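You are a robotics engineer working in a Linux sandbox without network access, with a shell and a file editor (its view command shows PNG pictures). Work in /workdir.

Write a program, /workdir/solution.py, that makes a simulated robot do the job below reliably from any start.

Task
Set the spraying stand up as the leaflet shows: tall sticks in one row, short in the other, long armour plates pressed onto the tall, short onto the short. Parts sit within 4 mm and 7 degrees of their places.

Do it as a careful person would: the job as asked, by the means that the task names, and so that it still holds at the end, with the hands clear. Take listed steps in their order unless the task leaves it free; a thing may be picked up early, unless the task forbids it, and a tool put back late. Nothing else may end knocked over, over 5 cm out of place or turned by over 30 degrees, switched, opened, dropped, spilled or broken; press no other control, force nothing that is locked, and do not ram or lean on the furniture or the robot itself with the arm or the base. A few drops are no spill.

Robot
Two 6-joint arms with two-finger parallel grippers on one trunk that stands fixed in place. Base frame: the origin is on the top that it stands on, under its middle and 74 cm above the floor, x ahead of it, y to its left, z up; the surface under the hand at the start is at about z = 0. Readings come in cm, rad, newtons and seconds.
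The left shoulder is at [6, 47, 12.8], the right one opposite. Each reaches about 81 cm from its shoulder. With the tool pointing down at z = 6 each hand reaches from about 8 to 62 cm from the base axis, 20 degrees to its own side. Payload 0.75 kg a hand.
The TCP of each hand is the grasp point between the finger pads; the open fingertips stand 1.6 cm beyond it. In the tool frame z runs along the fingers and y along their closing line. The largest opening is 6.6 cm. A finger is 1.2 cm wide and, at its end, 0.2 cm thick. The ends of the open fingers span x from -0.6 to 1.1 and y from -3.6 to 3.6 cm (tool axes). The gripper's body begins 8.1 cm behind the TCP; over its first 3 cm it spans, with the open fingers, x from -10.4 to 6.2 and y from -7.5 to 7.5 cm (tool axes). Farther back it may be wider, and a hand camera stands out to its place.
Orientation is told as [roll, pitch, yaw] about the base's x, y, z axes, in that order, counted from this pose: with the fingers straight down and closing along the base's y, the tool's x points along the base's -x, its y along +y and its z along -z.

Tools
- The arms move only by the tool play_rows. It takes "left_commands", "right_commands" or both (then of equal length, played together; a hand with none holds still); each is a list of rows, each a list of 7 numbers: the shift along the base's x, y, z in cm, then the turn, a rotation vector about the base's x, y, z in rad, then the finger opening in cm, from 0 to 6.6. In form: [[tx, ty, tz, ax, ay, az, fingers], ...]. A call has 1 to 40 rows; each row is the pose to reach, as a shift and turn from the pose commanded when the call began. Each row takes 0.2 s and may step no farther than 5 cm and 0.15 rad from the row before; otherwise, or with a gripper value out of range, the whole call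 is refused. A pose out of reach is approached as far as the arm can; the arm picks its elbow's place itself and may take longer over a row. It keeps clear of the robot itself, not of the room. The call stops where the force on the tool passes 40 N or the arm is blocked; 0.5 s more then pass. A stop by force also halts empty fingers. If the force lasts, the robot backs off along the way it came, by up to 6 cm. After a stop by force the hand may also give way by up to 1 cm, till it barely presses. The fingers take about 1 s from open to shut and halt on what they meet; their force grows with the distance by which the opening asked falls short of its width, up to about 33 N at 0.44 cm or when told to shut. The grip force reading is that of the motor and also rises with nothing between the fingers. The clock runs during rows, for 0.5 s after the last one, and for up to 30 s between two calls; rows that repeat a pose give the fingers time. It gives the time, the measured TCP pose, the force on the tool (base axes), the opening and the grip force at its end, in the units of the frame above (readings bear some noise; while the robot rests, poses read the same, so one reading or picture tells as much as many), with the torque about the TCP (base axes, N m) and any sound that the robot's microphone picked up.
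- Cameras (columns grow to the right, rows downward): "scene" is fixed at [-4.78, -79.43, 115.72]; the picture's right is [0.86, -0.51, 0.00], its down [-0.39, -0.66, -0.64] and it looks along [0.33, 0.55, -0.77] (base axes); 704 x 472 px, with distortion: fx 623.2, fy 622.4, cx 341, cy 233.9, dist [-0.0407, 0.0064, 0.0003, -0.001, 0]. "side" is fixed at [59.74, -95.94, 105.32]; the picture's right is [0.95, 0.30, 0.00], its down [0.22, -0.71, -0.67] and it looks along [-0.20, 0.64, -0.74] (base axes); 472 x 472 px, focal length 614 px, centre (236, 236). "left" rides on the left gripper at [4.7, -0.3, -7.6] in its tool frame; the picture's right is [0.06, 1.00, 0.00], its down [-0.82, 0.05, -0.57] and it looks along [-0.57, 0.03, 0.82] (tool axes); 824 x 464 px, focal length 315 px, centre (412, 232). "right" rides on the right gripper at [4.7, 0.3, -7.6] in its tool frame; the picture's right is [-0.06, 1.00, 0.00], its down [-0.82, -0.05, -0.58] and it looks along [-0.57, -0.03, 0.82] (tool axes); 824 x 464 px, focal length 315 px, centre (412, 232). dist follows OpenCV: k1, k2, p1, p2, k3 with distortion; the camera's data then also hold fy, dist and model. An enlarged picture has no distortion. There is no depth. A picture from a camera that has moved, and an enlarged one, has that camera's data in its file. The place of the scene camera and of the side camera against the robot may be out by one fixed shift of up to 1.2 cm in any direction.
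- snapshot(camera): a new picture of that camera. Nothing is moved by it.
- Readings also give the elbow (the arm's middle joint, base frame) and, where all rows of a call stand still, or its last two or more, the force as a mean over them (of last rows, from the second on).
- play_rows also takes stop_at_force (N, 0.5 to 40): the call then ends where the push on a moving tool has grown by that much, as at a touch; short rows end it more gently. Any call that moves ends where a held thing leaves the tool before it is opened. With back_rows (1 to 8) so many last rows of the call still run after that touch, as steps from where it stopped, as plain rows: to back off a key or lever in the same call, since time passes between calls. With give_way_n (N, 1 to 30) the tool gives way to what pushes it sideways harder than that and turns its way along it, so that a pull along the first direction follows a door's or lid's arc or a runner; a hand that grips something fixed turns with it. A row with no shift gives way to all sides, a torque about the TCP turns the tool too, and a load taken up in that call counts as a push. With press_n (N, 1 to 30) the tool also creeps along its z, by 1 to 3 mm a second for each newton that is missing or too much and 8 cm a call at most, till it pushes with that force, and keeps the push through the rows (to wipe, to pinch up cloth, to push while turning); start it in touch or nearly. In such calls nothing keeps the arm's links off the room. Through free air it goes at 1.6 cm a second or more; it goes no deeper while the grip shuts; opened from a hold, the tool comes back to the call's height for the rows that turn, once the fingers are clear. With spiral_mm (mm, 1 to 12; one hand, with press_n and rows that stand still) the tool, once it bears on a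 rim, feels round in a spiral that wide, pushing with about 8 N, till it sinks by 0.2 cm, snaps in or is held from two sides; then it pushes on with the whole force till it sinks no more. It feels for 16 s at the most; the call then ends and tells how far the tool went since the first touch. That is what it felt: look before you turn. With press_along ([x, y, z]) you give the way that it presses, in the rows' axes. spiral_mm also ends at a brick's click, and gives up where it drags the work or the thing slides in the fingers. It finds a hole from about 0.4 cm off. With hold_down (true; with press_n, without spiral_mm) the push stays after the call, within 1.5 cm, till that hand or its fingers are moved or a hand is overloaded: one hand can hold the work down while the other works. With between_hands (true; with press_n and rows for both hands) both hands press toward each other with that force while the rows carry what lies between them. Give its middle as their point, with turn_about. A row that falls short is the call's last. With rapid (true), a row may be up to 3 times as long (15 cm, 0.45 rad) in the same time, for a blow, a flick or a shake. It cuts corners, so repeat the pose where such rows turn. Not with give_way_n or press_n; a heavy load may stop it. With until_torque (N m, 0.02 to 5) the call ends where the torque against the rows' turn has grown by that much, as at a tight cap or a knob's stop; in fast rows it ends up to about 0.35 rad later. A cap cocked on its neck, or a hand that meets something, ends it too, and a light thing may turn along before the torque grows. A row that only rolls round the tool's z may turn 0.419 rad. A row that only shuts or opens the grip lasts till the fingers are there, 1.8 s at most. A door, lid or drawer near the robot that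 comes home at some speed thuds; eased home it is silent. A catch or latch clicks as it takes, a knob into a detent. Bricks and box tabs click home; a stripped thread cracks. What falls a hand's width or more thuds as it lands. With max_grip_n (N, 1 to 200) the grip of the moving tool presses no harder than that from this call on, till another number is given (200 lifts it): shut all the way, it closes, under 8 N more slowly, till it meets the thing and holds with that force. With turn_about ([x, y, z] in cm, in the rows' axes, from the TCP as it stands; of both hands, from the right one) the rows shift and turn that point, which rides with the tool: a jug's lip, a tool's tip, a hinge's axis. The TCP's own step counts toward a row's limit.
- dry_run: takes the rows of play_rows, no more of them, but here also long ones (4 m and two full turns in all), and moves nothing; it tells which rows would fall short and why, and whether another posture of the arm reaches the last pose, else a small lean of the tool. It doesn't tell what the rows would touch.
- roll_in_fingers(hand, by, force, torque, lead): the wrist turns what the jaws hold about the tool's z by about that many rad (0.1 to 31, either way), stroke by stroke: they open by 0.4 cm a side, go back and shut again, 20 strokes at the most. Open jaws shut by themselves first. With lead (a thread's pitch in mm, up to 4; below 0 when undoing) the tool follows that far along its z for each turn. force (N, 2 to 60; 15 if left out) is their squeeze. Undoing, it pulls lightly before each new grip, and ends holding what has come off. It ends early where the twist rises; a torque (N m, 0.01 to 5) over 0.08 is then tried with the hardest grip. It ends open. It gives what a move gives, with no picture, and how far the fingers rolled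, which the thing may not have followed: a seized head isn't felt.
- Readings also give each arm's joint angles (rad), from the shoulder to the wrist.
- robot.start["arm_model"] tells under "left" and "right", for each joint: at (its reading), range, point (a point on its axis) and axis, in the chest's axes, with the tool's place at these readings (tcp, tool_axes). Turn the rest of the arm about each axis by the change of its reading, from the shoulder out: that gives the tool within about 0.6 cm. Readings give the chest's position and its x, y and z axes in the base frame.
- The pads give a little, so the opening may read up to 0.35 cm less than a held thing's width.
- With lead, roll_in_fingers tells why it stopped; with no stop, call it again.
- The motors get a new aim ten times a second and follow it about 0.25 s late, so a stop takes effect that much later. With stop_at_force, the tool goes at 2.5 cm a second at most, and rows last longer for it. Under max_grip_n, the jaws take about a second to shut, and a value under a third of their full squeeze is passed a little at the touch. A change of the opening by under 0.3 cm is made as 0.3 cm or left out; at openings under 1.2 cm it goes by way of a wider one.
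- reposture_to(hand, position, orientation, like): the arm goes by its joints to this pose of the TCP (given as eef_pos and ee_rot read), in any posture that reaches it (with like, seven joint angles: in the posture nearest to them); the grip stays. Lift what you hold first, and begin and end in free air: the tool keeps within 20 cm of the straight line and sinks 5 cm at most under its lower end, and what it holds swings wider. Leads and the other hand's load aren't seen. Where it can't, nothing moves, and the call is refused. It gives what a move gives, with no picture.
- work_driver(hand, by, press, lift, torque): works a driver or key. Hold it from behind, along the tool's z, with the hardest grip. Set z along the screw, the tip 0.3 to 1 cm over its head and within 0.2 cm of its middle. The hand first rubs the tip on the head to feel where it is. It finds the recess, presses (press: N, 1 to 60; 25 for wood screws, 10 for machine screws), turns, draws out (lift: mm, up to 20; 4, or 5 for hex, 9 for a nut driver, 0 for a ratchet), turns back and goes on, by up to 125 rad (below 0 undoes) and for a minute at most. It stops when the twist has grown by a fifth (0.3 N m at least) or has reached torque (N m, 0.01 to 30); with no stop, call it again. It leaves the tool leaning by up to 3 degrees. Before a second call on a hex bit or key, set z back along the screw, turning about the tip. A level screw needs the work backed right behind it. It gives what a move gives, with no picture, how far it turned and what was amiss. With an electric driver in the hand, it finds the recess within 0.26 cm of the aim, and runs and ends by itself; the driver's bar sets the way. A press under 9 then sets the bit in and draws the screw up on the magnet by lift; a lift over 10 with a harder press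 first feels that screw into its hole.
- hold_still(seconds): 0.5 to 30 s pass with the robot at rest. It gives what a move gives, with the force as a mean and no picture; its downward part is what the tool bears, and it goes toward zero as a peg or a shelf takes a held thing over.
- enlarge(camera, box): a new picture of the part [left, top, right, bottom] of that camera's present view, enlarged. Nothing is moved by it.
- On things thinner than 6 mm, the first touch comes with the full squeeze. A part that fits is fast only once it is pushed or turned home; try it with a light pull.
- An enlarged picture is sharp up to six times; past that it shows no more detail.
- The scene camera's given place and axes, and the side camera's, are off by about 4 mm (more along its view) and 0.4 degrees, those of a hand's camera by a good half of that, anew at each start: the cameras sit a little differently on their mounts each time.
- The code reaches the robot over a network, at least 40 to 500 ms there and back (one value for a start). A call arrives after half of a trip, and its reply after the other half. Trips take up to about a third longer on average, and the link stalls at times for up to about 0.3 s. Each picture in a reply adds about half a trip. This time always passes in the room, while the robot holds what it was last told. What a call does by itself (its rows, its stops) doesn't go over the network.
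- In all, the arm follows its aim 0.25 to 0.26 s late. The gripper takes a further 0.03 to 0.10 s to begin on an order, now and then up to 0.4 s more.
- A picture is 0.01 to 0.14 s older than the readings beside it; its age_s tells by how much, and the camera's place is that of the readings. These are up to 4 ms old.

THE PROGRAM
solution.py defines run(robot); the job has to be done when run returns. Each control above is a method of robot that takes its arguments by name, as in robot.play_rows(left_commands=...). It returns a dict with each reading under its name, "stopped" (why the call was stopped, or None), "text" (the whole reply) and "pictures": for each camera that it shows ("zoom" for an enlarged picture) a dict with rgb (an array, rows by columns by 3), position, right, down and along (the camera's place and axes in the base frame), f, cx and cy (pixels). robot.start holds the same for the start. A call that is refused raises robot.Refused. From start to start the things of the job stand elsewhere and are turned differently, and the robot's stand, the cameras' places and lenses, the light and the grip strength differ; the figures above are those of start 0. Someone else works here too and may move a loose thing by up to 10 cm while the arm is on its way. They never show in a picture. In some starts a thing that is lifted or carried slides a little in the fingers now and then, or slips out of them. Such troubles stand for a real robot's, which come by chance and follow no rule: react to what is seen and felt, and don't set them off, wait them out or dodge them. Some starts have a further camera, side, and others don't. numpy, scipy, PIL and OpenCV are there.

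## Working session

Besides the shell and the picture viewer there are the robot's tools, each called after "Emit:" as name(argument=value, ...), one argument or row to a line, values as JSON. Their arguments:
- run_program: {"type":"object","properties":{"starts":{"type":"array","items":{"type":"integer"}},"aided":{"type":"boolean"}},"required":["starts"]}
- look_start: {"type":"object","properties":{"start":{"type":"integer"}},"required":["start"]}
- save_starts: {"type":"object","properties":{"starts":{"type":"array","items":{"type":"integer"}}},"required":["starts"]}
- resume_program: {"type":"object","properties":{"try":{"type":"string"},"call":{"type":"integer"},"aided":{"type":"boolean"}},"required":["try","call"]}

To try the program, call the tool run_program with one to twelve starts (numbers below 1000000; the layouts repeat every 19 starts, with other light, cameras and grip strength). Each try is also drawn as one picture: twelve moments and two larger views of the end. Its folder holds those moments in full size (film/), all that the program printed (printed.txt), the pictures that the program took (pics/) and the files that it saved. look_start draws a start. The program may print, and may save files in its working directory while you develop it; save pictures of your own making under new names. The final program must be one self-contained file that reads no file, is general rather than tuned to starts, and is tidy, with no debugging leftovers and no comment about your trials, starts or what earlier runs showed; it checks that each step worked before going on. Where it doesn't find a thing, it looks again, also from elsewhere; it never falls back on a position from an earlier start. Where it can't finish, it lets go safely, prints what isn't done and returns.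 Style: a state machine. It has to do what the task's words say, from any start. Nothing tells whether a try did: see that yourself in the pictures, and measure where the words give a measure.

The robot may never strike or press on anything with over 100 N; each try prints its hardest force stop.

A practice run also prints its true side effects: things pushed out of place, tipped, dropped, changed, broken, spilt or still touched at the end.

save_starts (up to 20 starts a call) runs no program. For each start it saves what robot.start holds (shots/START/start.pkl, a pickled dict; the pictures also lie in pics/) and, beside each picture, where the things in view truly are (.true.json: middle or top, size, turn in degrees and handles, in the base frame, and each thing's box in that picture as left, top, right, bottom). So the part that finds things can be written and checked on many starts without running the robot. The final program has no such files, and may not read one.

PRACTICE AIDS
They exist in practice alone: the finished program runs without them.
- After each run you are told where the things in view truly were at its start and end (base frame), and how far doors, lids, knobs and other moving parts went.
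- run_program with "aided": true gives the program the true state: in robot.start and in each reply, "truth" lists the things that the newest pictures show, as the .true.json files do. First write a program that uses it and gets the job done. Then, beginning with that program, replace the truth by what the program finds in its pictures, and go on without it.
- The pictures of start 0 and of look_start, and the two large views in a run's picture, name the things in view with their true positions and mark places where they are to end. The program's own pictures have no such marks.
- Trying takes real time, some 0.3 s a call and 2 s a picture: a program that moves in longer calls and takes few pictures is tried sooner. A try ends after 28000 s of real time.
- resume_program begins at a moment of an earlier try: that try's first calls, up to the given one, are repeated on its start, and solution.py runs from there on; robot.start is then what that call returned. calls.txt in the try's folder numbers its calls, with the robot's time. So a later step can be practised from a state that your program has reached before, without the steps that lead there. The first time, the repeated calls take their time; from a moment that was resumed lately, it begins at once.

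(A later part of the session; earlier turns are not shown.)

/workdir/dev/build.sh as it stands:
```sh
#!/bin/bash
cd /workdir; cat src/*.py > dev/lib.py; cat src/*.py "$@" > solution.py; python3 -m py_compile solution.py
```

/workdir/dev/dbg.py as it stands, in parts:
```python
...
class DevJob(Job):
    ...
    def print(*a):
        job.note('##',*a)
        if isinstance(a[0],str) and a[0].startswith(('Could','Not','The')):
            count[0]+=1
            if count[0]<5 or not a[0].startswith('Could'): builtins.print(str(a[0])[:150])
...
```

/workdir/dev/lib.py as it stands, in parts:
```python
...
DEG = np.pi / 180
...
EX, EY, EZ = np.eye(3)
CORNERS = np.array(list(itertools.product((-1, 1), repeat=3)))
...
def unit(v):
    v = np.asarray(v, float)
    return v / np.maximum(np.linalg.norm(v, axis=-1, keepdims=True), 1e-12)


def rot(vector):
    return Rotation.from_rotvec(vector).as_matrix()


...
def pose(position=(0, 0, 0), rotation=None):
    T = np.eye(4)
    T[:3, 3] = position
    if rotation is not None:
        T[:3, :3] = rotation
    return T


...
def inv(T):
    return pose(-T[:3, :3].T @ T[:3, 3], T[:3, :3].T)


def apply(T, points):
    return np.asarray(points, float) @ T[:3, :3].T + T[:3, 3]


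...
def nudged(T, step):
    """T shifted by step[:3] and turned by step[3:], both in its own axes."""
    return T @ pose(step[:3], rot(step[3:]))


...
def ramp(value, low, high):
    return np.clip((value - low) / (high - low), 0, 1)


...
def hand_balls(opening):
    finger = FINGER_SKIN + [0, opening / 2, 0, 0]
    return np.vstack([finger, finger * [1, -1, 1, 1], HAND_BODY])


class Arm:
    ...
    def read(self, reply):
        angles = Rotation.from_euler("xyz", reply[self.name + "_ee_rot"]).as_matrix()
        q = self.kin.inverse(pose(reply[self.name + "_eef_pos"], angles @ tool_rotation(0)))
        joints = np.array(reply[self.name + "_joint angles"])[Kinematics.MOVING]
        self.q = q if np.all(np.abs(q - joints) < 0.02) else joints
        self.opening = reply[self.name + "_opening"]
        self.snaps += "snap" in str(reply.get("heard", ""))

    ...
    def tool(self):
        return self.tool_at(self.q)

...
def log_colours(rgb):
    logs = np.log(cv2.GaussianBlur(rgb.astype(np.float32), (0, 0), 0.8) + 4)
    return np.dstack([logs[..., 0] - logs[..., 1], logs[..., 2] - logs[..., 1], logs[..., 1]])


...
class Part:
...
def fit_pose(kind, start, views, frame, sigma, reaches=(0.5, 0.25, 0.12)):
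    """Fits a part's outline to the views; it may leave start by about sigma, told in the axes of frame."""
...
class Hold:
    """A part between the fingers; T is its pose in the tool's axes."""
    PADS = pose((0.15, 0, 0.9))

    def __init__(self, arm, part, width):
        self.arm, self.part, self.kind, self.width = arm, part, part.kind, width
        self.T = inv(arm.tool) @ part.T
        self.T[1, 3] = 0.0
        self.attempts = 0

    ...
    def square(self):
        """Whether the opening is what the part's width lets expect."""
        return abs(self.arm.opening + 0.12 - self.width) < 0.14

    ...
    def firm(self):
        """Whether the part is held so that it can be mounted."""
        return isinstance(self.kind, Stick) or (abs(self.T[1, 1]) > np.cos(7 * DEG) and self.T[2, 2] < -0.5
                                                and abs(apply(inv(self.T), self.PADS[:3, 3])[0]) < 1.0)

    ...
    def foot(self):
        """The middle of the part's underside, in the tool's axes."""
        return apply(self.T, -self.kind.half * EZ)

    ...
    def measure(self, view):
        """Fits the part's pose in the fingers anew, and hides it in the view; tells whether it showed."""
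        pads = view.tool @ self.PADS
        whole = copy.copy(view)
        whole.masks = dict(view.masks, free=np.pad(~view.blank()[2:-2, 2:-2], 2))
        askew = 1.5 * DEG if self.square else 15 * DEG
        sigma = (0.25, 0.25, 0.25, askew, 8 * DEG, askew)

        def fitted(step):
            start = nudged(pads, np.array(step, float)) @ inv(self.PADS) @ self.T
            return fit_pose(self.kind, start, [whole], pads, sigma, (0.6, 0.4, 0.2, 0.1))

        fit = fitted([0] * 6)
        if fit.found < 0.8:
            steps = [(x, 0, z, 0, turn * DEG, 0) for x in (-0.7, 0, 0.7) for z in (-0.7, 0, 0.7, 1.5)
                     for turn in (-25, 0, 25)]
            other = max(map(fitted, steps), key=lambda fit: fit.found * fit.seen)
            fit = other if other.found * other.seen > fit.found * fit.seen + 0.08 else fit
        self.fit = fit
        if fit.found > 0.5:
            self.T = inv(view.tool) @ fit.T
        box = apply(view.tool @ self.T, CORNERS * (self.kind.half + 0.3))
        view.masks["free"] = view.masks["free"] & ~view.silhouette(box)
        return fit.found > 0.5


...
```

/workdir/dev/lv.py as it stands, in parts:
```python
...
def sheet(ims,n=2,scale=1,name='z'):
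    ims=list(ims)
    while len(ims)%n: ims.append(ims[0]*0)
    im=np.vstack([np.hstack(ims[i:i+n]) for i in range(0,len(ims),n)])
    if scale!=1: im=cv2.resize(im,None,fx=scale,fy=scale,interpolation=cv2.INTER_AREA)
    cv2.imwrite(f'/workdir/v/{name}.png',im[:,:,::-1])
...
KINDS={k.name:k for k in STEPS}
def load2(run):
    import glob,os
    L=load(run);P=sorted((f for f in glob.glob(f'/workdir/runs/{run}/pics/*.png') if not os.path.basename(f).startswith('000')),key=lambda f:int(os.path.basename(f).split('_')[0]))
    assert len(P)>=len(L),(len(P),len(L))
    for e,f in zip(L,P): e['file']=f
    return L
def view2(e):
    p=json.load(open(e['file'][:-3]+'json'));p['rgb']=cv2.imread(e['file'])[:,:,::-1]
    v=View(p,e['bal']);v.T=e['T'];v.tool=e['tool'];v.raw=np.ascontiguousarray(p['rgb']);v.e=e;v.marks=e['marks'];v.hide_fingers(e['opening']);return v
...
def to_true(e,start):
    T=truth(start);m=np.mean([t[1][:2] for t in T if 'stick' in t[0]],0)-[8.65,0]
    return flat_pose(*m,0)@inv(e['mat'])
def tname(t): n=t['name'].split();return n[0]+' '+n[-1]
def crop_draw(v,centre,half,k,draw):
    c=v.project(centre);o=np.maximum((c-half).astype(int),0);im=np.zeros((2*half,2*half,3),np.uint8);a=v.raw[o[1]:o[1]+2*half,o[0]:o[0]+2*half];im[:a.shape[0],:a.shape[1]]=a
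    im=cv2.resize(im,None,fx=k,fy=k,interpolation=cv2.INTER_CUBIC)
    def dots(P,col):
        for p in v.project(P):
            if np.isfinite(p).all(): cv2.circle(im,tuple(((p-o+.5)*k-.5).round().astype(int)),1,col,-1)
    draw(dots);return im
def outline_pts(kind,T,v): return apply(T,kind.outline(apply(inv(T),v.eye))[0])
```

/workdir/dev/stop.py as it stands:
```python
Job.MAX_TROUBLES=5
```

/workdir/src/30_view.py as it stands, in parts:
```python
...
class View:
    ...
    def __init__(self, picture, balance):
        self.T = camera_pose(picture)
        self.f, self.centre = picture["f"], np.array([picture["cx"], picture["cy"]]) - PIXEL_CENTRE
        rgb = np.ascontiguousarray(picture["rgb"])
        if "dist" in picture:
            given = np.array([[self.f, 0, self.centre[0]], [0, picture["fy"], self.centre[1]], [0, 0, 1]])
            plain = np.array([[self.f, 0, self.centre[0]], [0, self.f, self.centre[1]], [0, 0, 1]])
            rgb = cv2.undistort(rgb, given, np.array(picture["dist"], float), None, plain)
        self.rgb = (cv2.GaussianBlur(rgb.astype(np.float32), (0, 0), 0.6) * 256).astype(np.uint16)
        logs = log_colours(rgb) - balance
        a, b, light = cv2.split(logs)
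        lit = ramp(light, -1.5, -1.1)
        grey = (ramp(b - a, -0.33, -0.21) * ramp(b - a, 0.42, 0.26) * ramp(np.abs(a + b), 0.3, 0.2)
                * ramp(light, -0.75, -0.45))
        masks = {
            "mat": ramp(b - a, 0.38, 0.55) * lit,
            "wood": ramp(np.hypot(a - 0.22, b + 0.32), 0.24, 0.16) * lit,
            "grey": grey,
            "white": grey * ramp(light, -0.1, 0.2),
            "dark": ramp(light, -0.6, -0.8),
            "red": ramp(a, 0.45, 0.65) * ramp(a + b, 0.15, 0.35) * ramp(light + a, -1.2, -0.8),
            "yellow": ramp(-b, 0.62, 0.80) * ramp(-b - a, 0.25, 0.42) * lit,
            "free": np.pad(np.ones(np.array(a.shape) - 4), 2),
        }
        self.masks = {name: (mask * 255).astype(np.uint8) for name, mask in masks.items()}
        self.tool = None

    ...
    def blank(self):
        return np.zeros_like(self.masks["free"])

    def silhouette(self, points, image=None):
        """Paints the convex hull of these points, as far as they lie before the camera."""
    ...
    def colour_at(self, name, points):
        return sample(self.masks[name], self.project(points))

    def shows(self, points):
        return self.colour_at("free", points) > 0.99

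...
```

```bash
cd /workdir; ls runs | tail -30; cat dev/b4.py dev/b5.py; head -50 runs/014_start0/trace.txt
```

```text
002_start0
003_start0
004_start0
004_start19
005_start0
005_start3
005_start9
006_start0
006_start3
007_start0
008_start3
009_start3
010_start3
011_start3
012_start3
013_start0
013_start6
014_start0
014_start6
from lv import *
L=load2('014_start6');ims=[]
for i in(12,13,14,15,16,17):
    e=L[i];v=view2(e);W=to_true(e,6);t=min([t for t in e['truth'] if tname(t)=='tall stick'],key=lambda t:np.linalg.norm(apply(W,v.tool[:3,3])-t['centre']))
    c=apply(inv(W),t['centre']);T=pose(c);print(i,e['state'],t['centre'],t['tilt'],'in tool',apply(inv(v.tool),c),e['hold'] and e['hold'][1][:3,3],e['target'][1][:3,3]-c)
    ims.append(crop_draw(v,c+[0,0,.5],130,2,lambda d:d(outline_pts(TALL_STICK,T,v),(0,255,0))))
sheet(ims,3)
from lv import *
ims=[]
for run,idx in(('014_start6',(14,15,34)),('014_start0',(14,15,24,25,27))):
  L=load2(run)
  for i in idx:
    e=L[i];v=view2(e);im=v.raw[0:330,350:480];im=cv2.resize(im,None,fx=3,fy=3,interpolation=cv2.INTER_CUBIC)
    ims.append((255*(im/255.)**0.6).astype(np.uint8))
sheet(ims[:8:2]+[ims[5]],5)
ORIENT>CHOOSE call 0-28 look 12 t None cpu 8.2 [0, 1, 0, -1]
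CHOOSE>SEARCH call 28-28 look 12 t None cpu 0.0 
SEARCH>CHOOSE call 28-28 look 12 t None cpu 0.0 [0, 1, 0, -1]
CHOOSE>SEARCH call 28-28 look 12 t None cpu 0.0 
SEARCH>CHOOSE call 28-28 look 12 t None cpu 0.0 [0, 1, 0, -1]
CHOOSE>SEARCH call 28-28 look 12 t None cpu 0.0 
SEARCH>CHOOSE call 28-28 look 12 t None cpu 0.0 [0, 1, 0, -1]
CHOOSE>SEARCH call 28-28 look 12 t None cpu 0.0 
SEARCH>CHOOSE call 28-28 look 12 t None cpu 0.0 [0, 1, 0, -1]
CHOOSE>SEARCH call 28-28 look 12 t None cpu 0.0 
SEARCH>CHOOSE call 28-28 look 12 t None cpu 0.0 [0, 1, 0, -1]
CHOOSE>SEARCH call 28-28 look 12 t None cpu 0.0 
SEARCH>CHOOSE call 28-28 look 12 t None cpu 0.0 [0, 1, 0, -1]
CHOOSE>SEARCH call 28-28 look 12 t None cpu 0.0 
SEARCH>CHOOSE call 28-28 look 12 t None cpu 0.0 [0, 1, 0, -1]
CHOOSE>SEARCH call 28-28 look 12 t None cpu 0.0 
SEARCH>CHOOSE call 28-28 look 12 t None cpu 0.0 [0, 1, 0, -1]
CHOOSE>SEARCH call 28-28 look 12 t None cpu 0.0 
SEARCH>CHOOSE call 28-28 look 12 t None cpu 0.0 [0, 1, 0, -1]
CHOOSE>SEARCH call 28-28 look 12 t None cpu 0.0 
SEARCH>CHOOSE call 28-28 look 12 t None cpu 0.0 [0, 1, 0, -1]
CHOOSE>SEARCH call 28-28 look 12 t None cpu 0.0 
SEARCH>CHOOSE call 28-28 look 12 t None cpu 0.0 [0, 1, 0, -1]
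CHOOSE>SEARCH call 28-28 look 12 t None cpu 0.0 
SEARCH>CHOOSE call 28-28 look 12 t None cpu 0.0 [0, 1, 0, -1]
CHOOSE>SEARCH call 28-28 look 12 t None cpu 0.0 
SEARCH>CHOOSE call 28-28 look 12 t None cpu 0.0 [0, 1, 0, -1]
CHOOSE>SEARCH call 28-28 look 12 t None cpu 0.0 
SEARCH>CHOOSE call 28-28 look 12 t None cpu 0.0 [0, 1, 0, -1]
CHOOSE>APPROACH call 28-28 look 12 t None cpu 1.2 right tall stick [44.56 10.07  6.19] up[0. 0. 1.] w1.2 -> 0 cost 3.3 z[ 0.32  0.55 -0.77]
APPROACH>GRIP call 28-30 look 13 t None cpu 0.4 
GRIP>CARRY call 30-38 look 14 t 87.1 cpu 0.1 
CARRY>ALIGN call 38-40 look 15 t 91.2 cpu 0.3  hold [ 2.07 -0.03  3.18] found 0.75 seen 1.00 h 4.33
ALIGN>INSERT call 40-46 look 17 t 99.3 cpu 1.2  hold [ 1.93 -0.02  2.89] found 0.73 seen 1.00 h 2.00
## Could not put a stick into its hole: the tall stick does not go into its hole
INSERT>RECOVER call 46-47 look 17 t 101.8 cpu 0.0  hold [ 1.93 -0.02  2.89] found 0.73 seen 1.00 h 1.05
RECOVER>CARRY call 47-48 look 17 t 104.3 cpu 0.0  hold [ 1.93 -0.02  2.89] found 0.73 seen 1.00 h 2.13
CARRY>ALIGN call 48-50 look 18 t 108.5 cpu 0.3  hold [ 1.95 -0.04  2.67] found 0.70 seen 1.00 h 3.23
ALIGN>INSERT call 50-54 look 20 t 112.9 cpu 1.0  hold [ 1.7  -0.04  2.28] found 0.68 seen 1.00 h 2.08
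INSERT>RELEASE call 54-59 look 21 t None cpu 0.3  hold [ 2.18 -0.05  2.99] found 0.75 seen 1.00 h -0.79
RELEASE>CHECK call 59-61 look 21 t 123.6 cpu 0.0 
## tall stick 0 True [-0.08  0.05  0.02 -0.02  0.1   0.04]
CHECK>CHOOSE call 61-62 look 22 t None cpu 0.2 
CHOOSE>APPROACH call 62-62 look 22 t None cpu 0.1 left tall stick [44.59 15.06  6.19] up[-0.    0.01  1.  ] w1.2 -> 1 cost 4.5 z[ 0.61  0.17 -0.78]
APPROACH>GRIP call 62-65 look 23 t None cpu 0.3 
GRIP>CARRY call 65-70 look 24 t 142.9 cpu 0.1 
CARRY>ALIGN call 70-72 look 25 t 148.4 cpu 0.4  hold [1.53 0.01 3.26] found 0.67 seen 1.00 h 3.23
ALIGN>CARRY call 72-73 look 26 t None cpu 0.4  hold [0.93 0.01 1.8 ] found 0.65 seen 1.00 h 4.73
CARRY>ALIGN call 73-75 look 27 t 152.7 cpu 0.3  hold [0.93 0.02 1.79] found 0.65 seen 1.00 h 2.93
## Could not line the part up just above its place: the tall stick does not come over its place
```

```bash
cd /workdir/dev; cat > c1.py <<'E'
from lv import *
ims=[]
for run,idx in(('014_start6',(14,)),('014_start0',(14,24))):
  L=load2(run)
  for i in idx:
    e=L[i];v=view2(e);im=v.raw[0:330,340:490]
    lg=log_colours(v.raw)-e['bal'];a=lg[0:330,340:490,0]
    im=cv2.resize(im,None,fx=2,fy=2,interpolation=cv2.INTER_CUBIC)
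    ims.append((255*(im/255.)**0.6).astype(np.uint8))
    ims.append(cv2.resize(np.dstack([(np.clip(a/1.3,0,1)*255).astype(np.uint8)]*3),None,fx=2,fy=2))
sheet(ims,6)
E
python3 c1.py
```

```text
(no output)
```

View /workdir/v/z.png

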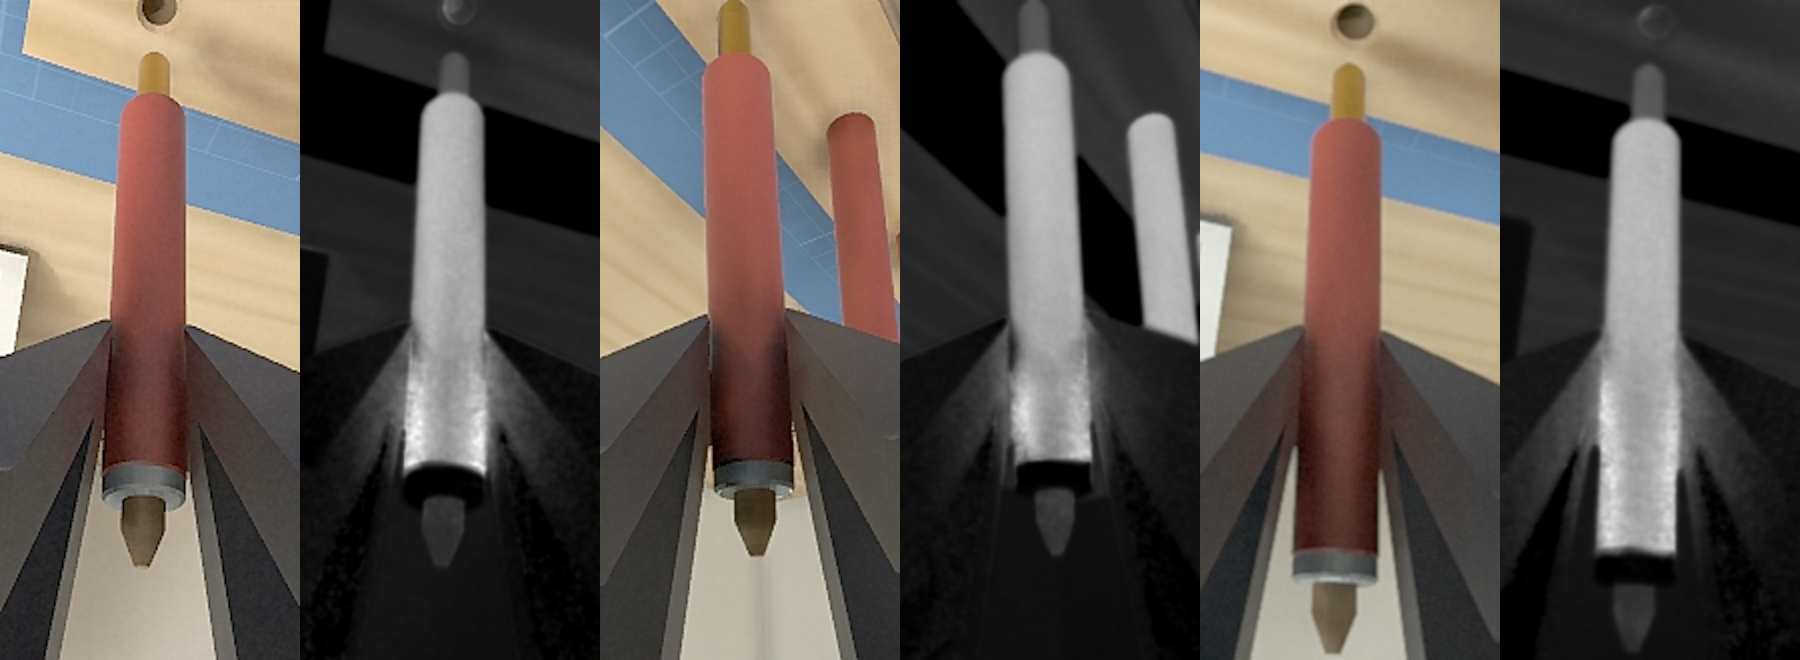

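```bash
cd /workdir && python3 - <<'E'
import re
p='src/30_view.py';s=open(p).read()
s=s.replace('''            "red": ramp(a, 0.45, 0.65) * ramp(a + b, 0.15, 0.35) * ramp(light + a, -1.2, -0.8),
            "yellow": ramp(-b, 0.62, 0.80) * ramp(-b - a, 0.25, 0.42) * lit,
''','''            "red": ramp(a - 0.25 * shade, 0.45, 0.65) * ramp(a + b, 0.15, 0.35),
            "yellow": ramp(-b - 0.2 * shade, 0.62, 0.80) * ramp(-b - a, 0.25, 0.42),
''')
s=s.replace('''        lit = ramp(light, -1.5, -1.1)
''','''        lit, shade = ramp(light, -1.5, -1.1), ramp(light, -0.8, -1.3)
''')
open(p,'w').write(s)
E
cat > src/80_hold.py <<'E'
# ------------------------------------------------------- a part in the fingers

class Hold:
    """A part between the fingers; T is its pose in the tool's axes."""
    PADS = pose((0.15, 0, 0.9))

    def __init__(self, arm, part, width):
        self.arm, self.part, self.kind, self.width = arm, part, part.kind, width
        self.T = inv(arm.tool) @ part.T
        self.T[1, 3] = 0.0
        if isinstance(self.kind, Stick):
            axis = unit(self.T[:3, 2] * [1, 0, 1])
            self.T[:3, :3] = np.c_[np.cross(EY, axis), EY, axis]
        self.taken = self.T
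        self.attempts = 0

    @property
    def lost(self):
        return self.arm.opening < 0.6

    @property
    def square(self):
        """Whether the opening is what the part's width lets expect."""
        return abs(self.arm.opening + 0.12 - self.width) < 0.14

    @property
    def firm(self):
        """Whether the part is held so that it can be mounted."""
        return isinstance(self.kind, Stick) or (abs(self.T[1, 1]) > np.cos(7 * DEG) and self.T[2, 2] < -0.5
                                                and abs(apply(inv(self.T), self.PADS[:3, 3])[0]) < 1.0)

    @property
    def foot(self):
        """The middle of the part's underside, in the tool's axes."""
        return apply(self.T, -self.kind.half * EZ)

    def balls(self):
        own = np.c_[apply(self.T, self.kind.balls[:, :3]), self.kind.balls[:, 3]]
        return np.vstack([hand_balls(self.width), own])

    def _fit_stick(self, view):
        """A stick slides along itself and swings about the pads: its coloured run tells how far."""
        kind = self.kind
        pinch = apply(inv(self.taken), self.PADS[:3, 3])[2]
        pivot = view.tool @ self.taken @ pose(pinch * EZ)
        eye = apply(inv(pivot), view.eye)
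        turns, slides = (grid.ravel() for grid in np.meshgrid(np.arange(-40, 40.1, 1) * DEG, np.arange(-3, 3, 0.1)))
        inward = np.array([0.1, 0.2, 0.4, 0.8, 1.5])
        heights = np.r_[kind.low + inward, kind.high - inward, kind.low - inward[:3], kind.high + inward[:3]]
        front = np.outer(heights - pinch, EZ) + np.sign(eye[0]) * kind.RADIUS * EX + slides[:, None, None] * EZ
        points = apply(pivot, front @ rot(np.outer(turns, EY)).swapaxes(1, 2))
        wrong = np.abs(view.colour_at(kind.colour, points) - (np.abs(heights - (kind.low + kind.high) / 2)
                                                              < (kind.high - kind.low) / 2))
        k = np.argmin(np.where(view.shows(points), wrong, 0.15).sum(1) + 0.3 * np.abs(slides) + 2 * np.abs(turns))
        frame = pivot @ pose(rotation=rot(EY * turns[k]))
        sigma = (self.SX, 0.25, 1.0, 3 * DEG, 10 * DEG, 1e-3)
        return fit_pose(kind, frame @ pose((slides[k] - pinch) * EZ), [view], frame, sigma, (0.25, 0.12, 0.12))
    SX = 0.12

    def _fit_plate(self, view):
        pads = view.tool @ self.PADS
        askew = 1.5 * DEG if self.square else 15 * DEG
        sigma = (0.25, 0.25, 0.25, askew, 8 * DEG, askew)

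        def fitted(step):
            start = nudged(pads, np.array(step, float)) @ inv(self.PADS) @ self.taken
            return fit_pose(self.kind, start, [view], pads, sigma, (0.4, 0.2, 0.1))

        fit = fitted([0] * 6)
        if fit.found < 0.8:
            steps = [(x, 0, z, 0, turn * DEG, 0) for x in (-0.7, 0, 0.7) for z in (-0.7, 0, 0.7)
                     for turn in (-25, 0, 25)]
            other = max(map(fitted, steps), key=lambda fit: fit.found * fit.seen)
            if other.found * other.seen > fit.found * fit.seen + 0.15:
                fit, self.taken = other, inv(view.tool) @ other.T
        return fit

    def measure(self, view):
        """Fits the part's pose in the fingers anew, and hides it in the view; tells whether it showed."""
        whole = copy.copy(view)
        whole.masks = dict(view.masks, free=np.pad(~view.blank()[2:-2, 2:-2], 2))
        self.fit = fit = self._fit_stick(whole) if isinstance(self.kind, Stick) else self._fit_plate(whole)
        if fit.found > 0.5:
            self.T = inv(view.tool) @ fit.T
        box = apply(view.tool @ self.T, CORNERS * (self.kind.half + 0.3))
        view.masks["free"] = view.masks["free"] & ~view.silhouette(box)
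        return fit.found > 0.5


E
dev/build.sh dev/dbg.py dev/stop.py; cd dev; cat > c2.py <<'E'
from lv import *
import sys
for run,st in(('014_start6',6),('014_start0',0)):
  L=load2(run);H=None
  for i,e in enumerate(L):
    if not e['hold']: H=None;continue
    if e['opening']<0.6: continue
    v=view2(e);W=to_true(e,st);kind=KINDS[e['hold'][0]]
    if H is None:
        A=type('A',(),dict(tool=np.eye(4),opening=e['opening']));H=Hold(A,Part(kind,e['hold'][1]),1.2)
    ts=[t for t in e['truth'] if tname(t)==kind.name]
    t=min(ts,key=lambda t:np.linalg.norm(apply(W,v.tool[:3,3])-t['centre']));c=apply(inv(v.tool),apply(inv(W),t['centre']))
    out=[]
    for sx in(0.12,1.0):
        Hold.SX=sx;t0=time.time();H.measure(view2(e));T=W@v.tool@H.T
        out.append(f"{T[:3,3]-t['centre']} tilt {np.degrees(np.arccos(T[2,2])):.1f} f{H.fit.found:.2f}")
    print(i,e['state'],'true tilt',t['tilt'],c,H.taken[:3,3],*out,round(time.time()-t0,2))
E
python3 c2.py
```

```text
14 CARRY true tilt 0 [1.27 0.   2.84] [1.34 0.   2.7 ] [-0.02  0.06 -0.35] tilt 4.8 f0.80 [ 0.01  0.07 -0.27] tilt 3.2 f0.78 0.05
15 ALIGN true tilt 14 [1.21 0.06 2.9 ] [1.34 0.   2.7 ] [-0.08  0.13 -0.18] tilt 11.1 f0.75 [-0.04  0.06 -0.17] tilt 12.9 f0.77 0.05
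16 ALIGN true tilt 14 [1.29 0.11 2.91] [1.34 0.   2.7 ] [-0.07  0.04  0.21] tilt 14.0 f0.87 [-0.04 -0.02  0.13] tilt 14.7 f0.87 0.05
17 INSERT true tilt 14 [1.27 0.17 2.83] [1.34 0.   2.7 ] [-0.15  0.05  0.15] tilt 13.8 f0.80 [-0.11 -0.02  0.07] tilt 14.7 f0.83 0.05
18 CARRY true tilt 14 [1.3  0.1  2.88] [1.34 0.   2.7 ] [-0.07  0.05 -0.34] tilt 9.4 f0.75 [-0.07  0.05 -0.32] tilt 9.4 f0.75 0.05
19 ALIGN true tilt 10 [1.28 0.13 2.85] [1.34 0.   2.7 ] [-0.11  0.07  0.16] tilt 10.4 f0.82 [-0.09  0.03  0.11] tilt 10.9 f0.83 0.05
20 ALIGN true tilt 10 [1.26 0.13 2.93] [1.34 0.   2.7 ] [-0.14  0.14 -0.03] tilt 6.5 f0.75 [-0.1   0.06  0.  ] tilt 8.7 f0.78 0.05
21 CARRY true tilt 14 [1.41 0.13 2.83] [1.34 0.   2.7 ] [-0.11  0.07 -0.24] tilt 9.0 f0.73 [-0.1   0.06 -0.23] tilt 9.3 f0.73 0.05
22 ALIGN true tilt 16 [1.44 0.11 2.81] [1.34 0.   2.7 ] [-0.08  0.08 -0.16] tilt 11.2 f0.75 [-0.05  0.03 -0.09] tilt 13.2 f0.77 0.05
23 ALIGN true tilt 15 [1.39 0.1  2.73] [1.34 0.   2.7 ] [-0.06  0.07  0.09] tilt 14.3 f0.85 [-0.03  0.01  0.01] tilt 15.2 f0.88 0.06
24 INSERT true tilt 16 [1.47 0.15 2.74] [1.34 0.   2.7 ] [-0.11  0.08 -0.15] tilt 11.5 f0.78 [-0.06 -0.   -0.08] tilt 14.5 f0.77 0.05
25 CARRY true tilt 16 [1.51 0.16 2.77] [1.34 0.   2.7 ] [-0.1   0.02  0.18] tilt 15.9 f0.88 [-0.07 -0.03  0.12] tilt 16.7 f0.88 0.05
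26 ALIGN true tilt 11 [1.55 0.16 2.72] [1.34 0.   2.7 ] [-0.07  0.03 -0.1 ] tilt 6.9 f0.80 [-0.07 -0.03 -0.06] tilt 8.7 f0.80 0.05
27 ALIGN true tilt 10 [1.46 0.14 2.69] [1.34 0.   2.7 ] [-0.05  0.1   0.1 ] tilt 9.8 f0.90 [-0.05  0.07  0.07] tilt 10.3 f0.90 0.05
28 INSERT true tilt 11 [1.47 0.12 2.71] [1.34 0.   2.7 ] [-0.04 -0.47  0.46] tilt 5.9 f0.53 [-0.05 -0.67  0.3 ] tilt 4.7 f0.52 0.05
33 CARRY true tilt 0 [ 1.42 -0.04  2.83] [1.39 0.   2.68] [ 0.03  0.13 -0.29] tilt 4.1 f0.77 [ 0.04  0.13 -0.25] tilt 3.2 f0.73 0.06
34 ALIGN true tilt 14 [1.4  0.11 2.88] [1.39 0.   2.68] [-0.06 -0.01 -0.32] tilt 10.0 f0.75 [-0.04 -0.04 -0.26] tilt 11.2 f0.75 0.05
35 ALIGN true tilt 13 [1.35 0.13 2.88] [1.39 0.   2.68] [-0.09  0.02  0.17] tilt 13.3 f0.88 [-0.05 -0.04  0.08] tilt 14.2 f0.90 0.05
36 INSERT true tilt 13 [1.31 0.14 2.82] [1.39 0.   2.68] [-0.13  0.08  0.13] tilt 13.3 f0.85 [-0.1   0.03  0.07] tilt 14.0 f0.87 0.05
37 CARRY true tilt 13 [1.35 0.14 2.91] [1.39 0.   2.68] [-0.12  0.07 -0.14] tilt 10.1 f0.78 [-0.1   0.03 -0.01] tilt 12.3 f0.78 0.05
38 ALIGN true tilt 18 [1.43 0.12 2.8 ] [1.39 0.   2.68] [-0.06  0.   -0.37] tilt 13.8 f0.78 [-0.05 -0.01 -0.37] tilt 14.3 f0.78 0.05
39 ALIGN true tilt 17 [1.4  0.16 2.85] [1.39 0.   2.68] [-0.09 -0.02  0.19] tilt 17.2 f0.88 [-0.06 -0.07  0.11] tilt 17.9 f0.88 0.06
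40 INSERT true tilt 16 [1.43 0.15 2.81] [1.39 0.   2.68] [-0.08 -0.01  0.04] tilt 14.7 f0.77 [-0.05 -0.06  0.11] tilt 16.8 f0.87 0.05
44 CARRY true tilt 0 [ 1.37 -0.02  2.73] [1.41 0.   2.66] [-0.01  0.1  -0.28] tilt 4.1 f0.75 [-0.    0.11 -0.25] tilt 3.5 f0.75 0.05
45 ALIGN true tilt 14 [1.3  0.12 2.8 ] [1.41 0.   2.66] [-0.08  0.06  0.14] tilt 14.3 f0.82 [-0.07  0.03  0.09] tilt 14.7 f0.82 0.05
46 ALIGN true tilt 14 [1.36 0.18 2.81] [1.41 0.   2.66] [-0.12  0.   -0.1 ] tilt 11.3 f0.77 [-0.11 -0.01 -0.1 ] tilt 11.7 f0.77 0.05
47 INSERT true tilt 14 [1.38 0.16 2.72] [1.41 0.   2.66] [-0.11  0.02 -0.16] tilt 11.2 f0.80 [-0.08 -0.03 -0.12] tilt 12.7 f0.80 0.05
48 CARRY true tilt 14 [1.39 0.09 2.79] [1.41 0.   2.66] [-0.05  0.05 -0.19] tilt 10.9 f0.75 [-0.05  0.04 -0.13] tilt 11.5 f0.75 0.05
49 ALIGN true tilt 10 [1.41 0.15 2.82] [1.41 0.   2.66] [-0.12  0.03 -0.01] tilt 7.9 f0.80 [-0.09 -0.02  0.01] tilt 9.3 f0.77 0.05
50 CARRY true tilt 10 [1.41 0.16 2.81] [1.41 0.   2.66] [-0.12  0.01  0.19] tilt 10.6 f0.87 [-0.1  -0.01  0.17] tilt 10.8 f0.88 0.05
51 ALIGN true tilt 16 [1.38 0.08 2.76] [1.41 0.   2.66] [-0.05  0.06 -0.12] tilt 13.8 f0.73 [-0.03  0.02 -0.09] tilt 15.1 f0.78 0.05
52 ALIGN true tilt 16 [1.35 0.12 2.8 ] [1.41 0.   2.66] [-0.1   0.07 -0.09] tilt 13.5 f0.80 [-0.08  0.03 -0.05] tilt 14.9 f0.82 0.05
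53 INSERT true tilt 15 [1.42 0.08 2.8 ] [1.41 0.   2.66] [-0.05  0.07 -0.04] tilt 12.5 f0.78 [-0.03  0.03 -0.02] tilt 13.7 f0.80 0.05
57 CARRY true tilt 1 [0.94 0.02 3.04] [1.1  0.   2.86] [-0.07  0.1   0.16] tilt 1.1 f0.85 [0.01 0.06 0.07] tilt 0.4 f0.88 0.05
58 ALIGN true tilt 12 [0.94 0.15 3.04] [1.1  0.   2.86] [-0.1   0.03  0.19] tilt 12.5 f0.80 [-0.06 -0.04  0.05] tilt 13.3 f0.85 0.05
59 ALIGN true tilt 12 [0.94 0.13 3.06] [1.1  0.   2.86] [-0.08  0.04  0.21] tilt 11.9 f0.82 [-0.03 -0.05  0.03] tilt 13.1 f0.82 0.05
60 INSERT true tilt 11 [0.95 0.17 3.02] [1.1  0.   2.86] [-0.11  0.01 -0.25] tilt 7.6 f0.70 [-0.11  0.01 -0.33] tilt 7.1 f0.73 0.05
14 CARRY true tilt 0 [ 1.75 -0.1   2.51] [1.59 0.   2.45] [ 0.01  0.16 -0.21] tilt 3.3 f0.70 [ 0.03  0.19 -0.15] tilt 1.5 f0.73 0.05
15 ALIGN true tilt 10 [ 1.63 -0.03  2.55] [1.59 0.   2.45] [-0.03 -0.01  0.08] tilt 10.9 f0.88 [-0.    0.    0.06] tilt 11.2 f0.90 0.05
16 ALIGN true tilt 9 [ 1.67 -0.16  2.58] [1.59 0.   2.45] [-0.08  0.11  0.14] tilt 9.8 f0.88 [-0.08  0.11  0.14] tilt 9.8 f0.88 0.05
17 CARRY true tilt 12 [ 1.74 -0.11  2.43] [1.59 0.   2.45] [-0.02  0.06  0.05] tilt 12.2 f0.93 [-0.02  0.06  0.05] tilt 12.2 f0.93 0.05
18 ALIGN true tilt 6 [ 1.74 -0.1   2.48] [1.59 0.   2.45] [-0.12 -0.1   0.16] tilt 4.8 f0.87 [-0.07 -0.01  0.09] tilt 6.0 f0.87 0.05
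19 ALIGN true tilt 1 [ 1.74 -0.12  2.47] [1.59 0.   2.45] [-0.16 -0.12  0.16] tilt 1.1 f0.87 [-0.1  -0.01  0.09] tilt 0.5 f0.87 0.05
20 INSERT true tilt 0 [ 1.71 -0.09  2.42] [1.59 0.   2.45] [-0.15 -0.16  0.12] tilt 2.5 f0.77 [-0.07 -0.02  0.05] tilt 0.7 f0.78 0.05
24 CARRY true tilt 2 [ 0.97 -0.03  1.9 ] [1.   0.   1.72] [-0.03  0.04  0.09] tilt 2.5 f0.85 [0.07 0.06 0.05] tilt 1.4 f0.85 0.05
25 ALIGN true tilt 17 [0.91 0.08 1.89] [1.   0.   1.72] [-0.08  0.04  0.1 ] tilt 17.6 f0.87 [-0.07  0.    0.07] tilt 18.2 f0.87 0.05
26 CARRY true tilt 17 [0.92 0.07 1.87] [1.   0.   1.72] [-0.06  0.03  0.09] tilt 17.6 f0.85 [-0.05 -0.    0.05] tilt 18.2 f0.87 0.05
27 ALIGN true tilt 0 [0.92 0.06 1.93] [1.   0.   1.72] [-0.05  0.04 -0.59] tilt 10.9 f0.70 [-0.04  0.02 -0.46] tilt 8.6 f0.72 0.05
28 ALIGN true tilt 1 [0.89 0.1  1.89] [1.   0.   1.72] [-0.06  0.02 -0.65] tilt 11.5 f0.70 [-0.04 -0.03 -0.54] tilt 8.9 f0.75 0.05
29 CARRY true tilt 0 [0.89 0.02 1.89] [1.   0.   1.72] [-0.02  0.11  0.07] tilt 0.0 f0.73 [0.02 0.04 0.03] tilt 1.1 f0.75 0.06
30 ALIGN true tilt 16 [0.98 0.09 1.97] [1.   0.   1.72] [-0.06  0.03  0.09] tilt 16.3 f0.88 [-0.04 -0.02  0.04] tilt 17.0 f0.90 0.05
31 ALIGN true tilt 17 [0.93 0.03 1.96] [1.   0.   1.72] [-0.03  0.1   0.07] tilt 16.4 f0.90 [-0.01  0.07  0.04] tilt 16.9 f0.90 0.05
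32 INSERT true tilt 16 [0.99 0.07 1.95] [1.   0.   1.72] [-0.03  0.04  0.08] tilt 15.9 f0.93 [-0.01  0.01  0.05] tilt 16.5 f0.93 0.05
33 CARRY true tilt 16 [0.98 0.11 1.89] [1.   0.   1.72] [-0.07 -0.01  0.02] tilt 15.5 f0.90 [-0.04 -0.05 -0.03] tilt 16.3 f0.90 0.06
34 ALIGN true tilt 13 [1.02 0.03 1.97] [1.   0.   1.72] [ 0.01  0.05 -0.48] tilt 5.5 f0.75 [ 0.01 -0.07 -0.34] tilt 9.5 f0.75 0.05
35 ALIGN true tilt 12 [1.   0.08 2.  ] [1.   0.   1.72] [-0.03  0.09 -0.45] tilt 4.3 f0.73 [-0.04 -0.05 -0.31] tilt 8.7 f0.75 0.05
36 CARRY true tilt 17 [1.04 0.06 1.91] [1.   0.   1.72] [-0.01  0.14 -0.41] tilt 8.1 f0.70 [-0.01  0.   -0.31] tilt 12.4 f0.73 0.05
37 ALIGN true tilt 10 [ 1.12 -0.06  1.91] [1.   0.   1.72] [-0.05  0.09 -0.08] tilt 6.7 f0.77 [ 0.03  0.14 -0.07] tilt 8.8 f0.78 0.05
38 CARRY true tilt 10 [ 1.12 -0.06  1.91] [1.   0.   1.72] [-0.04  0.09 -0.08] tilt 6.8 f0.73 [ 0.04  0.14 -0.07] tilt 8.9 f0.75 0.05
39 ALIGN true tilt 2 [ 1.11 -0.11  1.9 ] [1.   0.   1.72] [-0.13  0.09  0.11] tilt 2.7 f0.77 [-0.03  0.19  0.07] tilt 0.7 f0.75 0.05
40 ALIGN true tilt 2 [ 1.08 -0.06  1.88] [1.   0.   1.72] [-0.01  0.14 -0.62] tilt 13.6 f0.73 [ 0.03  0.17 -0.44] tilt 9.5 f0.73 0.05
41 INSERT true tilt 2 [ 1.08 -0.13  1.84] [1.   0.   1.72] [-0.13  0.11  0.05] tilt 2.5 f0.78 [-0.04  0.2   0.02] tilt 0.7 f0.77 0.05
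45 CARRY true tilt 1 [ 0.91 -0.07  1.68] [0.99 0.   1.68] [-0.03  0.09  0.03] tilt 0.9 f0.83 [0.02 0.12 0.01] tilt 0.7 f0.83 0.05
46 ALIGN true tilt 18 [0.89 0.05 1.67] [0.99 0.   1.68] [-0.03  0.01  0.03] tilt 19.0 f0.87 [-0.02 -0.02  0.01] tilt 19.4 f0.85 0.05
47 CARRY true tilt 19 [0.93 0.04 1.68] [0.99 0.   1.68] [-0.   -0.02  0.05] tilt 19.1 f0.88 [ 0.01 -0.04  0.03] tilt 19.5 f0.88 0.05
48 ALIGN true tilt 23 [0.87 0.01 1.74] [0.99 0.   1.68] [-0.01  0.03  0.1 ] tilt 24.3 f0.85 [0.02 0.01 0.05] tilt 24.8 f0.85 0.05
49 ALIGN true tilt 23 [0.9  0.08 1.68] [0.99 0.   1.68] [-0.02 -0.05  0.04] tilt 24.2 f0.83 [ 0.02 -0.08 -0.02] tilt 24.9 f0.83 0.06
50 INSERT true tilt 23 [ 0.84 -0.04  1.65] [0.99 0.   1.68] [ 0.03  0.07 -0.01] tilt 24.1 f0.85 [ 0.06  0.04 -0.06] tilt 25.0 f0.87 0.06
54 CARRY true tilt 0 [ 1.04 -0.1   1.81] [0.98 0.   1.72] [-0.04  0.13  0.11] tilt 0.5 f0.88 [0.01 0.16 0.08] tilt 1.1 f0.87 0.06
55 ALIGN true tilt 15 [0.95 0.07 1.75] [0.98 0.   1.72] [-0.05 -0.    0.02] tilt 15.6 f0.88 [-0.04 -0.02  0.  ] tilt 16.0 f0.88 0.05
56 ALIGN true tilt 15 [0.92 0.1  1.75] [0.98 0.   1.72] [-0.1   0.02  0.01] tilt 14.9 f0.88 [-0.09  0.01  0.01] tilt 15.0 f0.88 0.05
```

```bash
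cd /workdir/dev; cat > c3.py <<'E'
from lv import *
L=load2('014_start0');ims=[]
for i0,i in((24,27),(24,29),(24,40),(14,14)):
    e=L[i];v=view2(e);kind=KINDS[e['hold'][0]]
    A=type('A',(),dict(tool=np.eye(4),opening=e['opening']));H=Hold(A,Part(kind,L[i0]['hold'][1]),1.2)
    H.measure(view2(e));T=v.tool@H.T
    ims.append(crop_draw(v,T[:3,3],110,3,lambda d:d(outline_pts(kind,T,v),(0,255,0))))
    v.raw=np.dstack([v.masks['red']]*3);ims.append(crop_draw(v,T[:3,3],110,3,lambda d:d(outline_pts(kind,T,v),(0,255,0))))
sheet([m[:,220:440] for m in ims],8)
E
python3 c3.py
```

```text
(no output)
```

View /workdir/v/z.png

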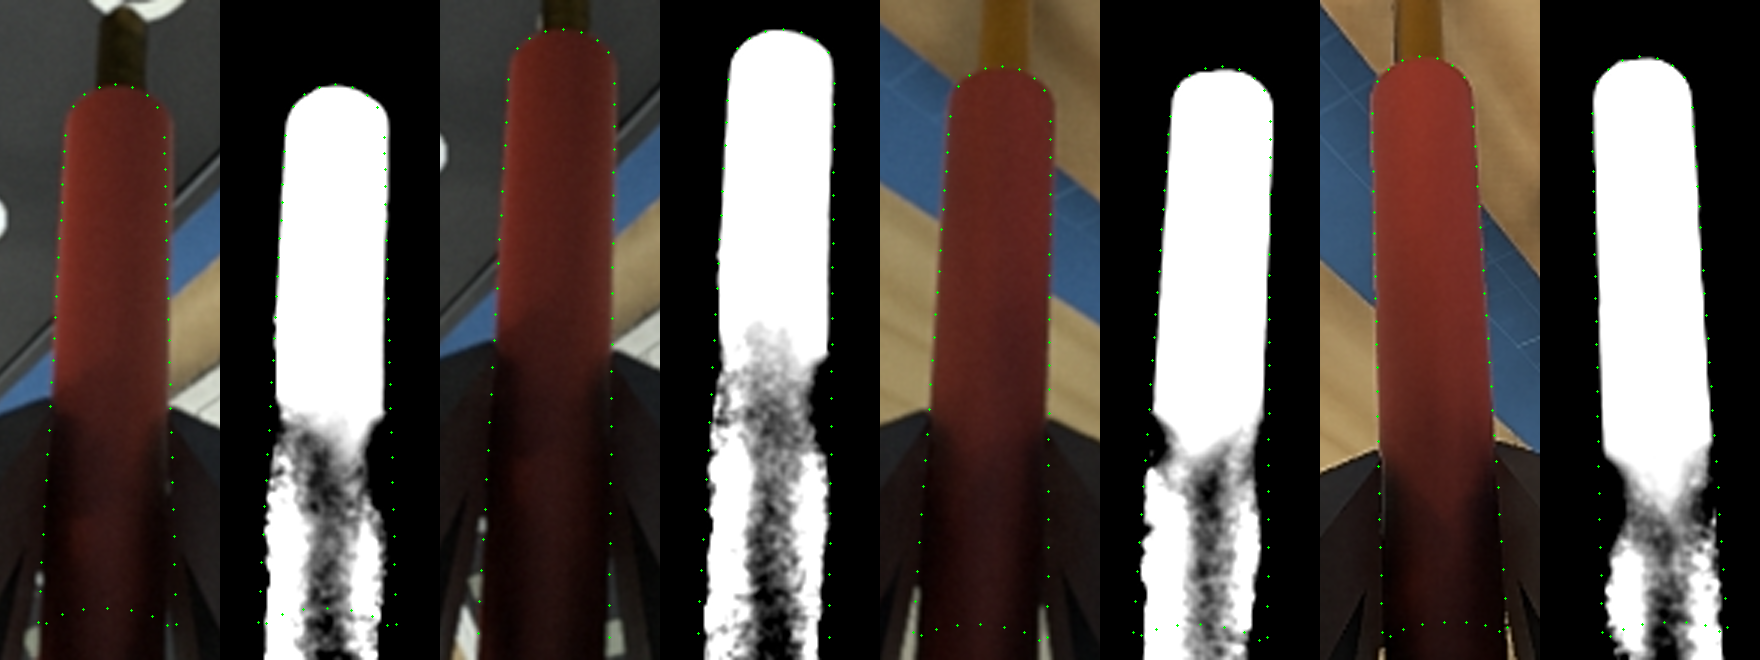

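```bash
cd /workdir && python3 - <<'E'
p='src/30_view.py';s=open(p).read()
s=s.replace('ramp(a - 0.25 * shade, 0.45, 0.65) * ramp(a + b, 0.15, 0.35)','ramp(a + 0.1 * shade, 0.45, 0.65) * ramp(a + b, 0.15, 0.35)')
s=s.replace('ramp(-b - 0.2 * shade, 0.62, 0.80) * ramp(-b - a, 0.25, 0.42)','ramp(-b, 0.62, 0.80) * ramp(-b - a, 0.25, 0.42)')
open(p,'w').write(s)
p='src/80_hold.py';s=open(p).read()
a=s.index('        kind = self.kind\n        pinch');b=s.index('    def _fit_plate')
s=s[:a]+'''        kind = self.kind
        pinch = apply(inv(self.taken), self.PADS[:3, 3])[2] * EZ
        start = view.tool @ self.taken
        pivot = fit_pose(kind, start, [view], start @ pose(pinch), (1e-3, 0.25, 1e-3, 3 * DEG, 1e-3, 1e-3),
                         (0.3, 0.15)).T @ pose(pinch)
        turns, slides = (grid.ravel() for grid in np.meshgrid(np.arange(-40, 40.1, 1) * DEG, np.arange(-3, 3, 0.1)))
        depths = np.array([-0.4, -0.2, -0.1, 0.1, 0.2, 0.4, 0.8, 1.5])
        front = np.sign(apply(inv(pivot), view.eye)[0]) * 0.4
        probes = np.array([(front, y, z) for y in (-0.45, 0.45) for z in np.r_[kind.low + depths, kind.high - depths]])
        points = apply(pivot, (probes - pinch + slides[:, None, None] * EZ) @ rot(np.outer(turns, EY)).swapaxes(1, 2))
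        wrong = np.where(view.shows(points), np.abs(view.colour_at(kind.colour, points) - np.tile(depths > 0, 4)), 0.15)
        k = np.argmin(wrong.sum(1) + 0.6 * np.abs(slides) + 3 * np.abs(turns))
        frame = pivot @ pose(rotation=rot(EY * turns[k]))
        sigma = (self.SX, 0.25, 0.5, 3 * DEG, 10 * DEG, 1e-3)
        return fit_pose(kind, frame @ pose(slides[k] * EZ - pinch), [view], frame, sigma, (0.25, 0.12, 0.12))
    SX = 0.12

'''+s[b:]
open(p,'w').write(s)
E
dev/build.sh dev/dbg.py dev/stop.py; cd dev; cat > c2.py <<'E'
from lv import *
import sys
R={}
for run,st in(('014_start6',6),('014_start0',0)):
  L=load2(run);H=None
  for i,e in enumerate(L):
    if not e['hold']: H=None;continue
    if e['opening']<0.6: continue
    v=view2(e);W=to_true(e,st);kind=KINDS[e['hold'][0]]
    if H is None:
        A=type('A',(),dict(tool=np.eye(4),opening=e['opening']));H=Hold(A,Part(kind,e['hold'][1]),1.2)
    ts=[t for t in e['truth'] if tname(t)==kind.name]
    t=min(ts,key=lambda t:np.linalg.norm(apply(W,v.tool[:3,3])-t['centre']));c=apply(inv(v.tool),apply(inv(W),t['centre']))
    for sx in(0.12,0.3,1.0):
        Hold.SX=sx;H.measure(view2(e));T=W@v.tool@H.T
        R.setdefault((run,sx),[]).append([*(H.T[:3,3]-c),np.degrees(np.arccos(T[2,2]))-t['tilt'],H.fit.found,i])
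for k,r in R.items():
    r=np.array(r);print(k,r.mean(0)[:5],r.std(0)[:5],r[np.abs(r[:,3]).argmax()])
E
python3 c2.py
```

```text
('014_start6', 0.12) [-0.   -0.04 -0.19  0.02  0.9 ] [0.11 0.05 0.04 0.78 0.07] [-0.65 -0.05 -0.24 -4.22  0.55 28.  ]
('014_start6', 0.3) [-0.02 -0.04 -0.14  0.34  0.9 ] [0.11 0.05 0.04 0.83 0.06] [-0.64 -0.05 -0.26 -4.12  0.58 28.  ]
('014_start6', 1.0) [-0.03 -0.04 -0.13  0.58  0.9 ] [0.08 0.05 0.1  0.58 0.07] [-0.48 -0.03 -0.67 -1.85  0.57 28.  ]
('014_start0', 0.12) [-0.02  0.03 -0.08  0.38  0.86] [0.05 0.07 0.04 0.48 0.04] [ 0.    0.02 -0.1   1.39  0.92 48.  ]
('014_start0', 0.3) [-0.04  0.03 -0.04  0.61  0.87] [0.05 0.07 0.04 0.79 0.04] [-0.02  0.02 -0.06  1.88  0.92 48.  ]
('014_start0', 1.0) [-0.05  0.03 -0.02  0.76  0.87] [0.05 0.07 0.05 1.04 0.04] [-0.07 -0.04  0.03  2.13  0.9  49.  ]
```

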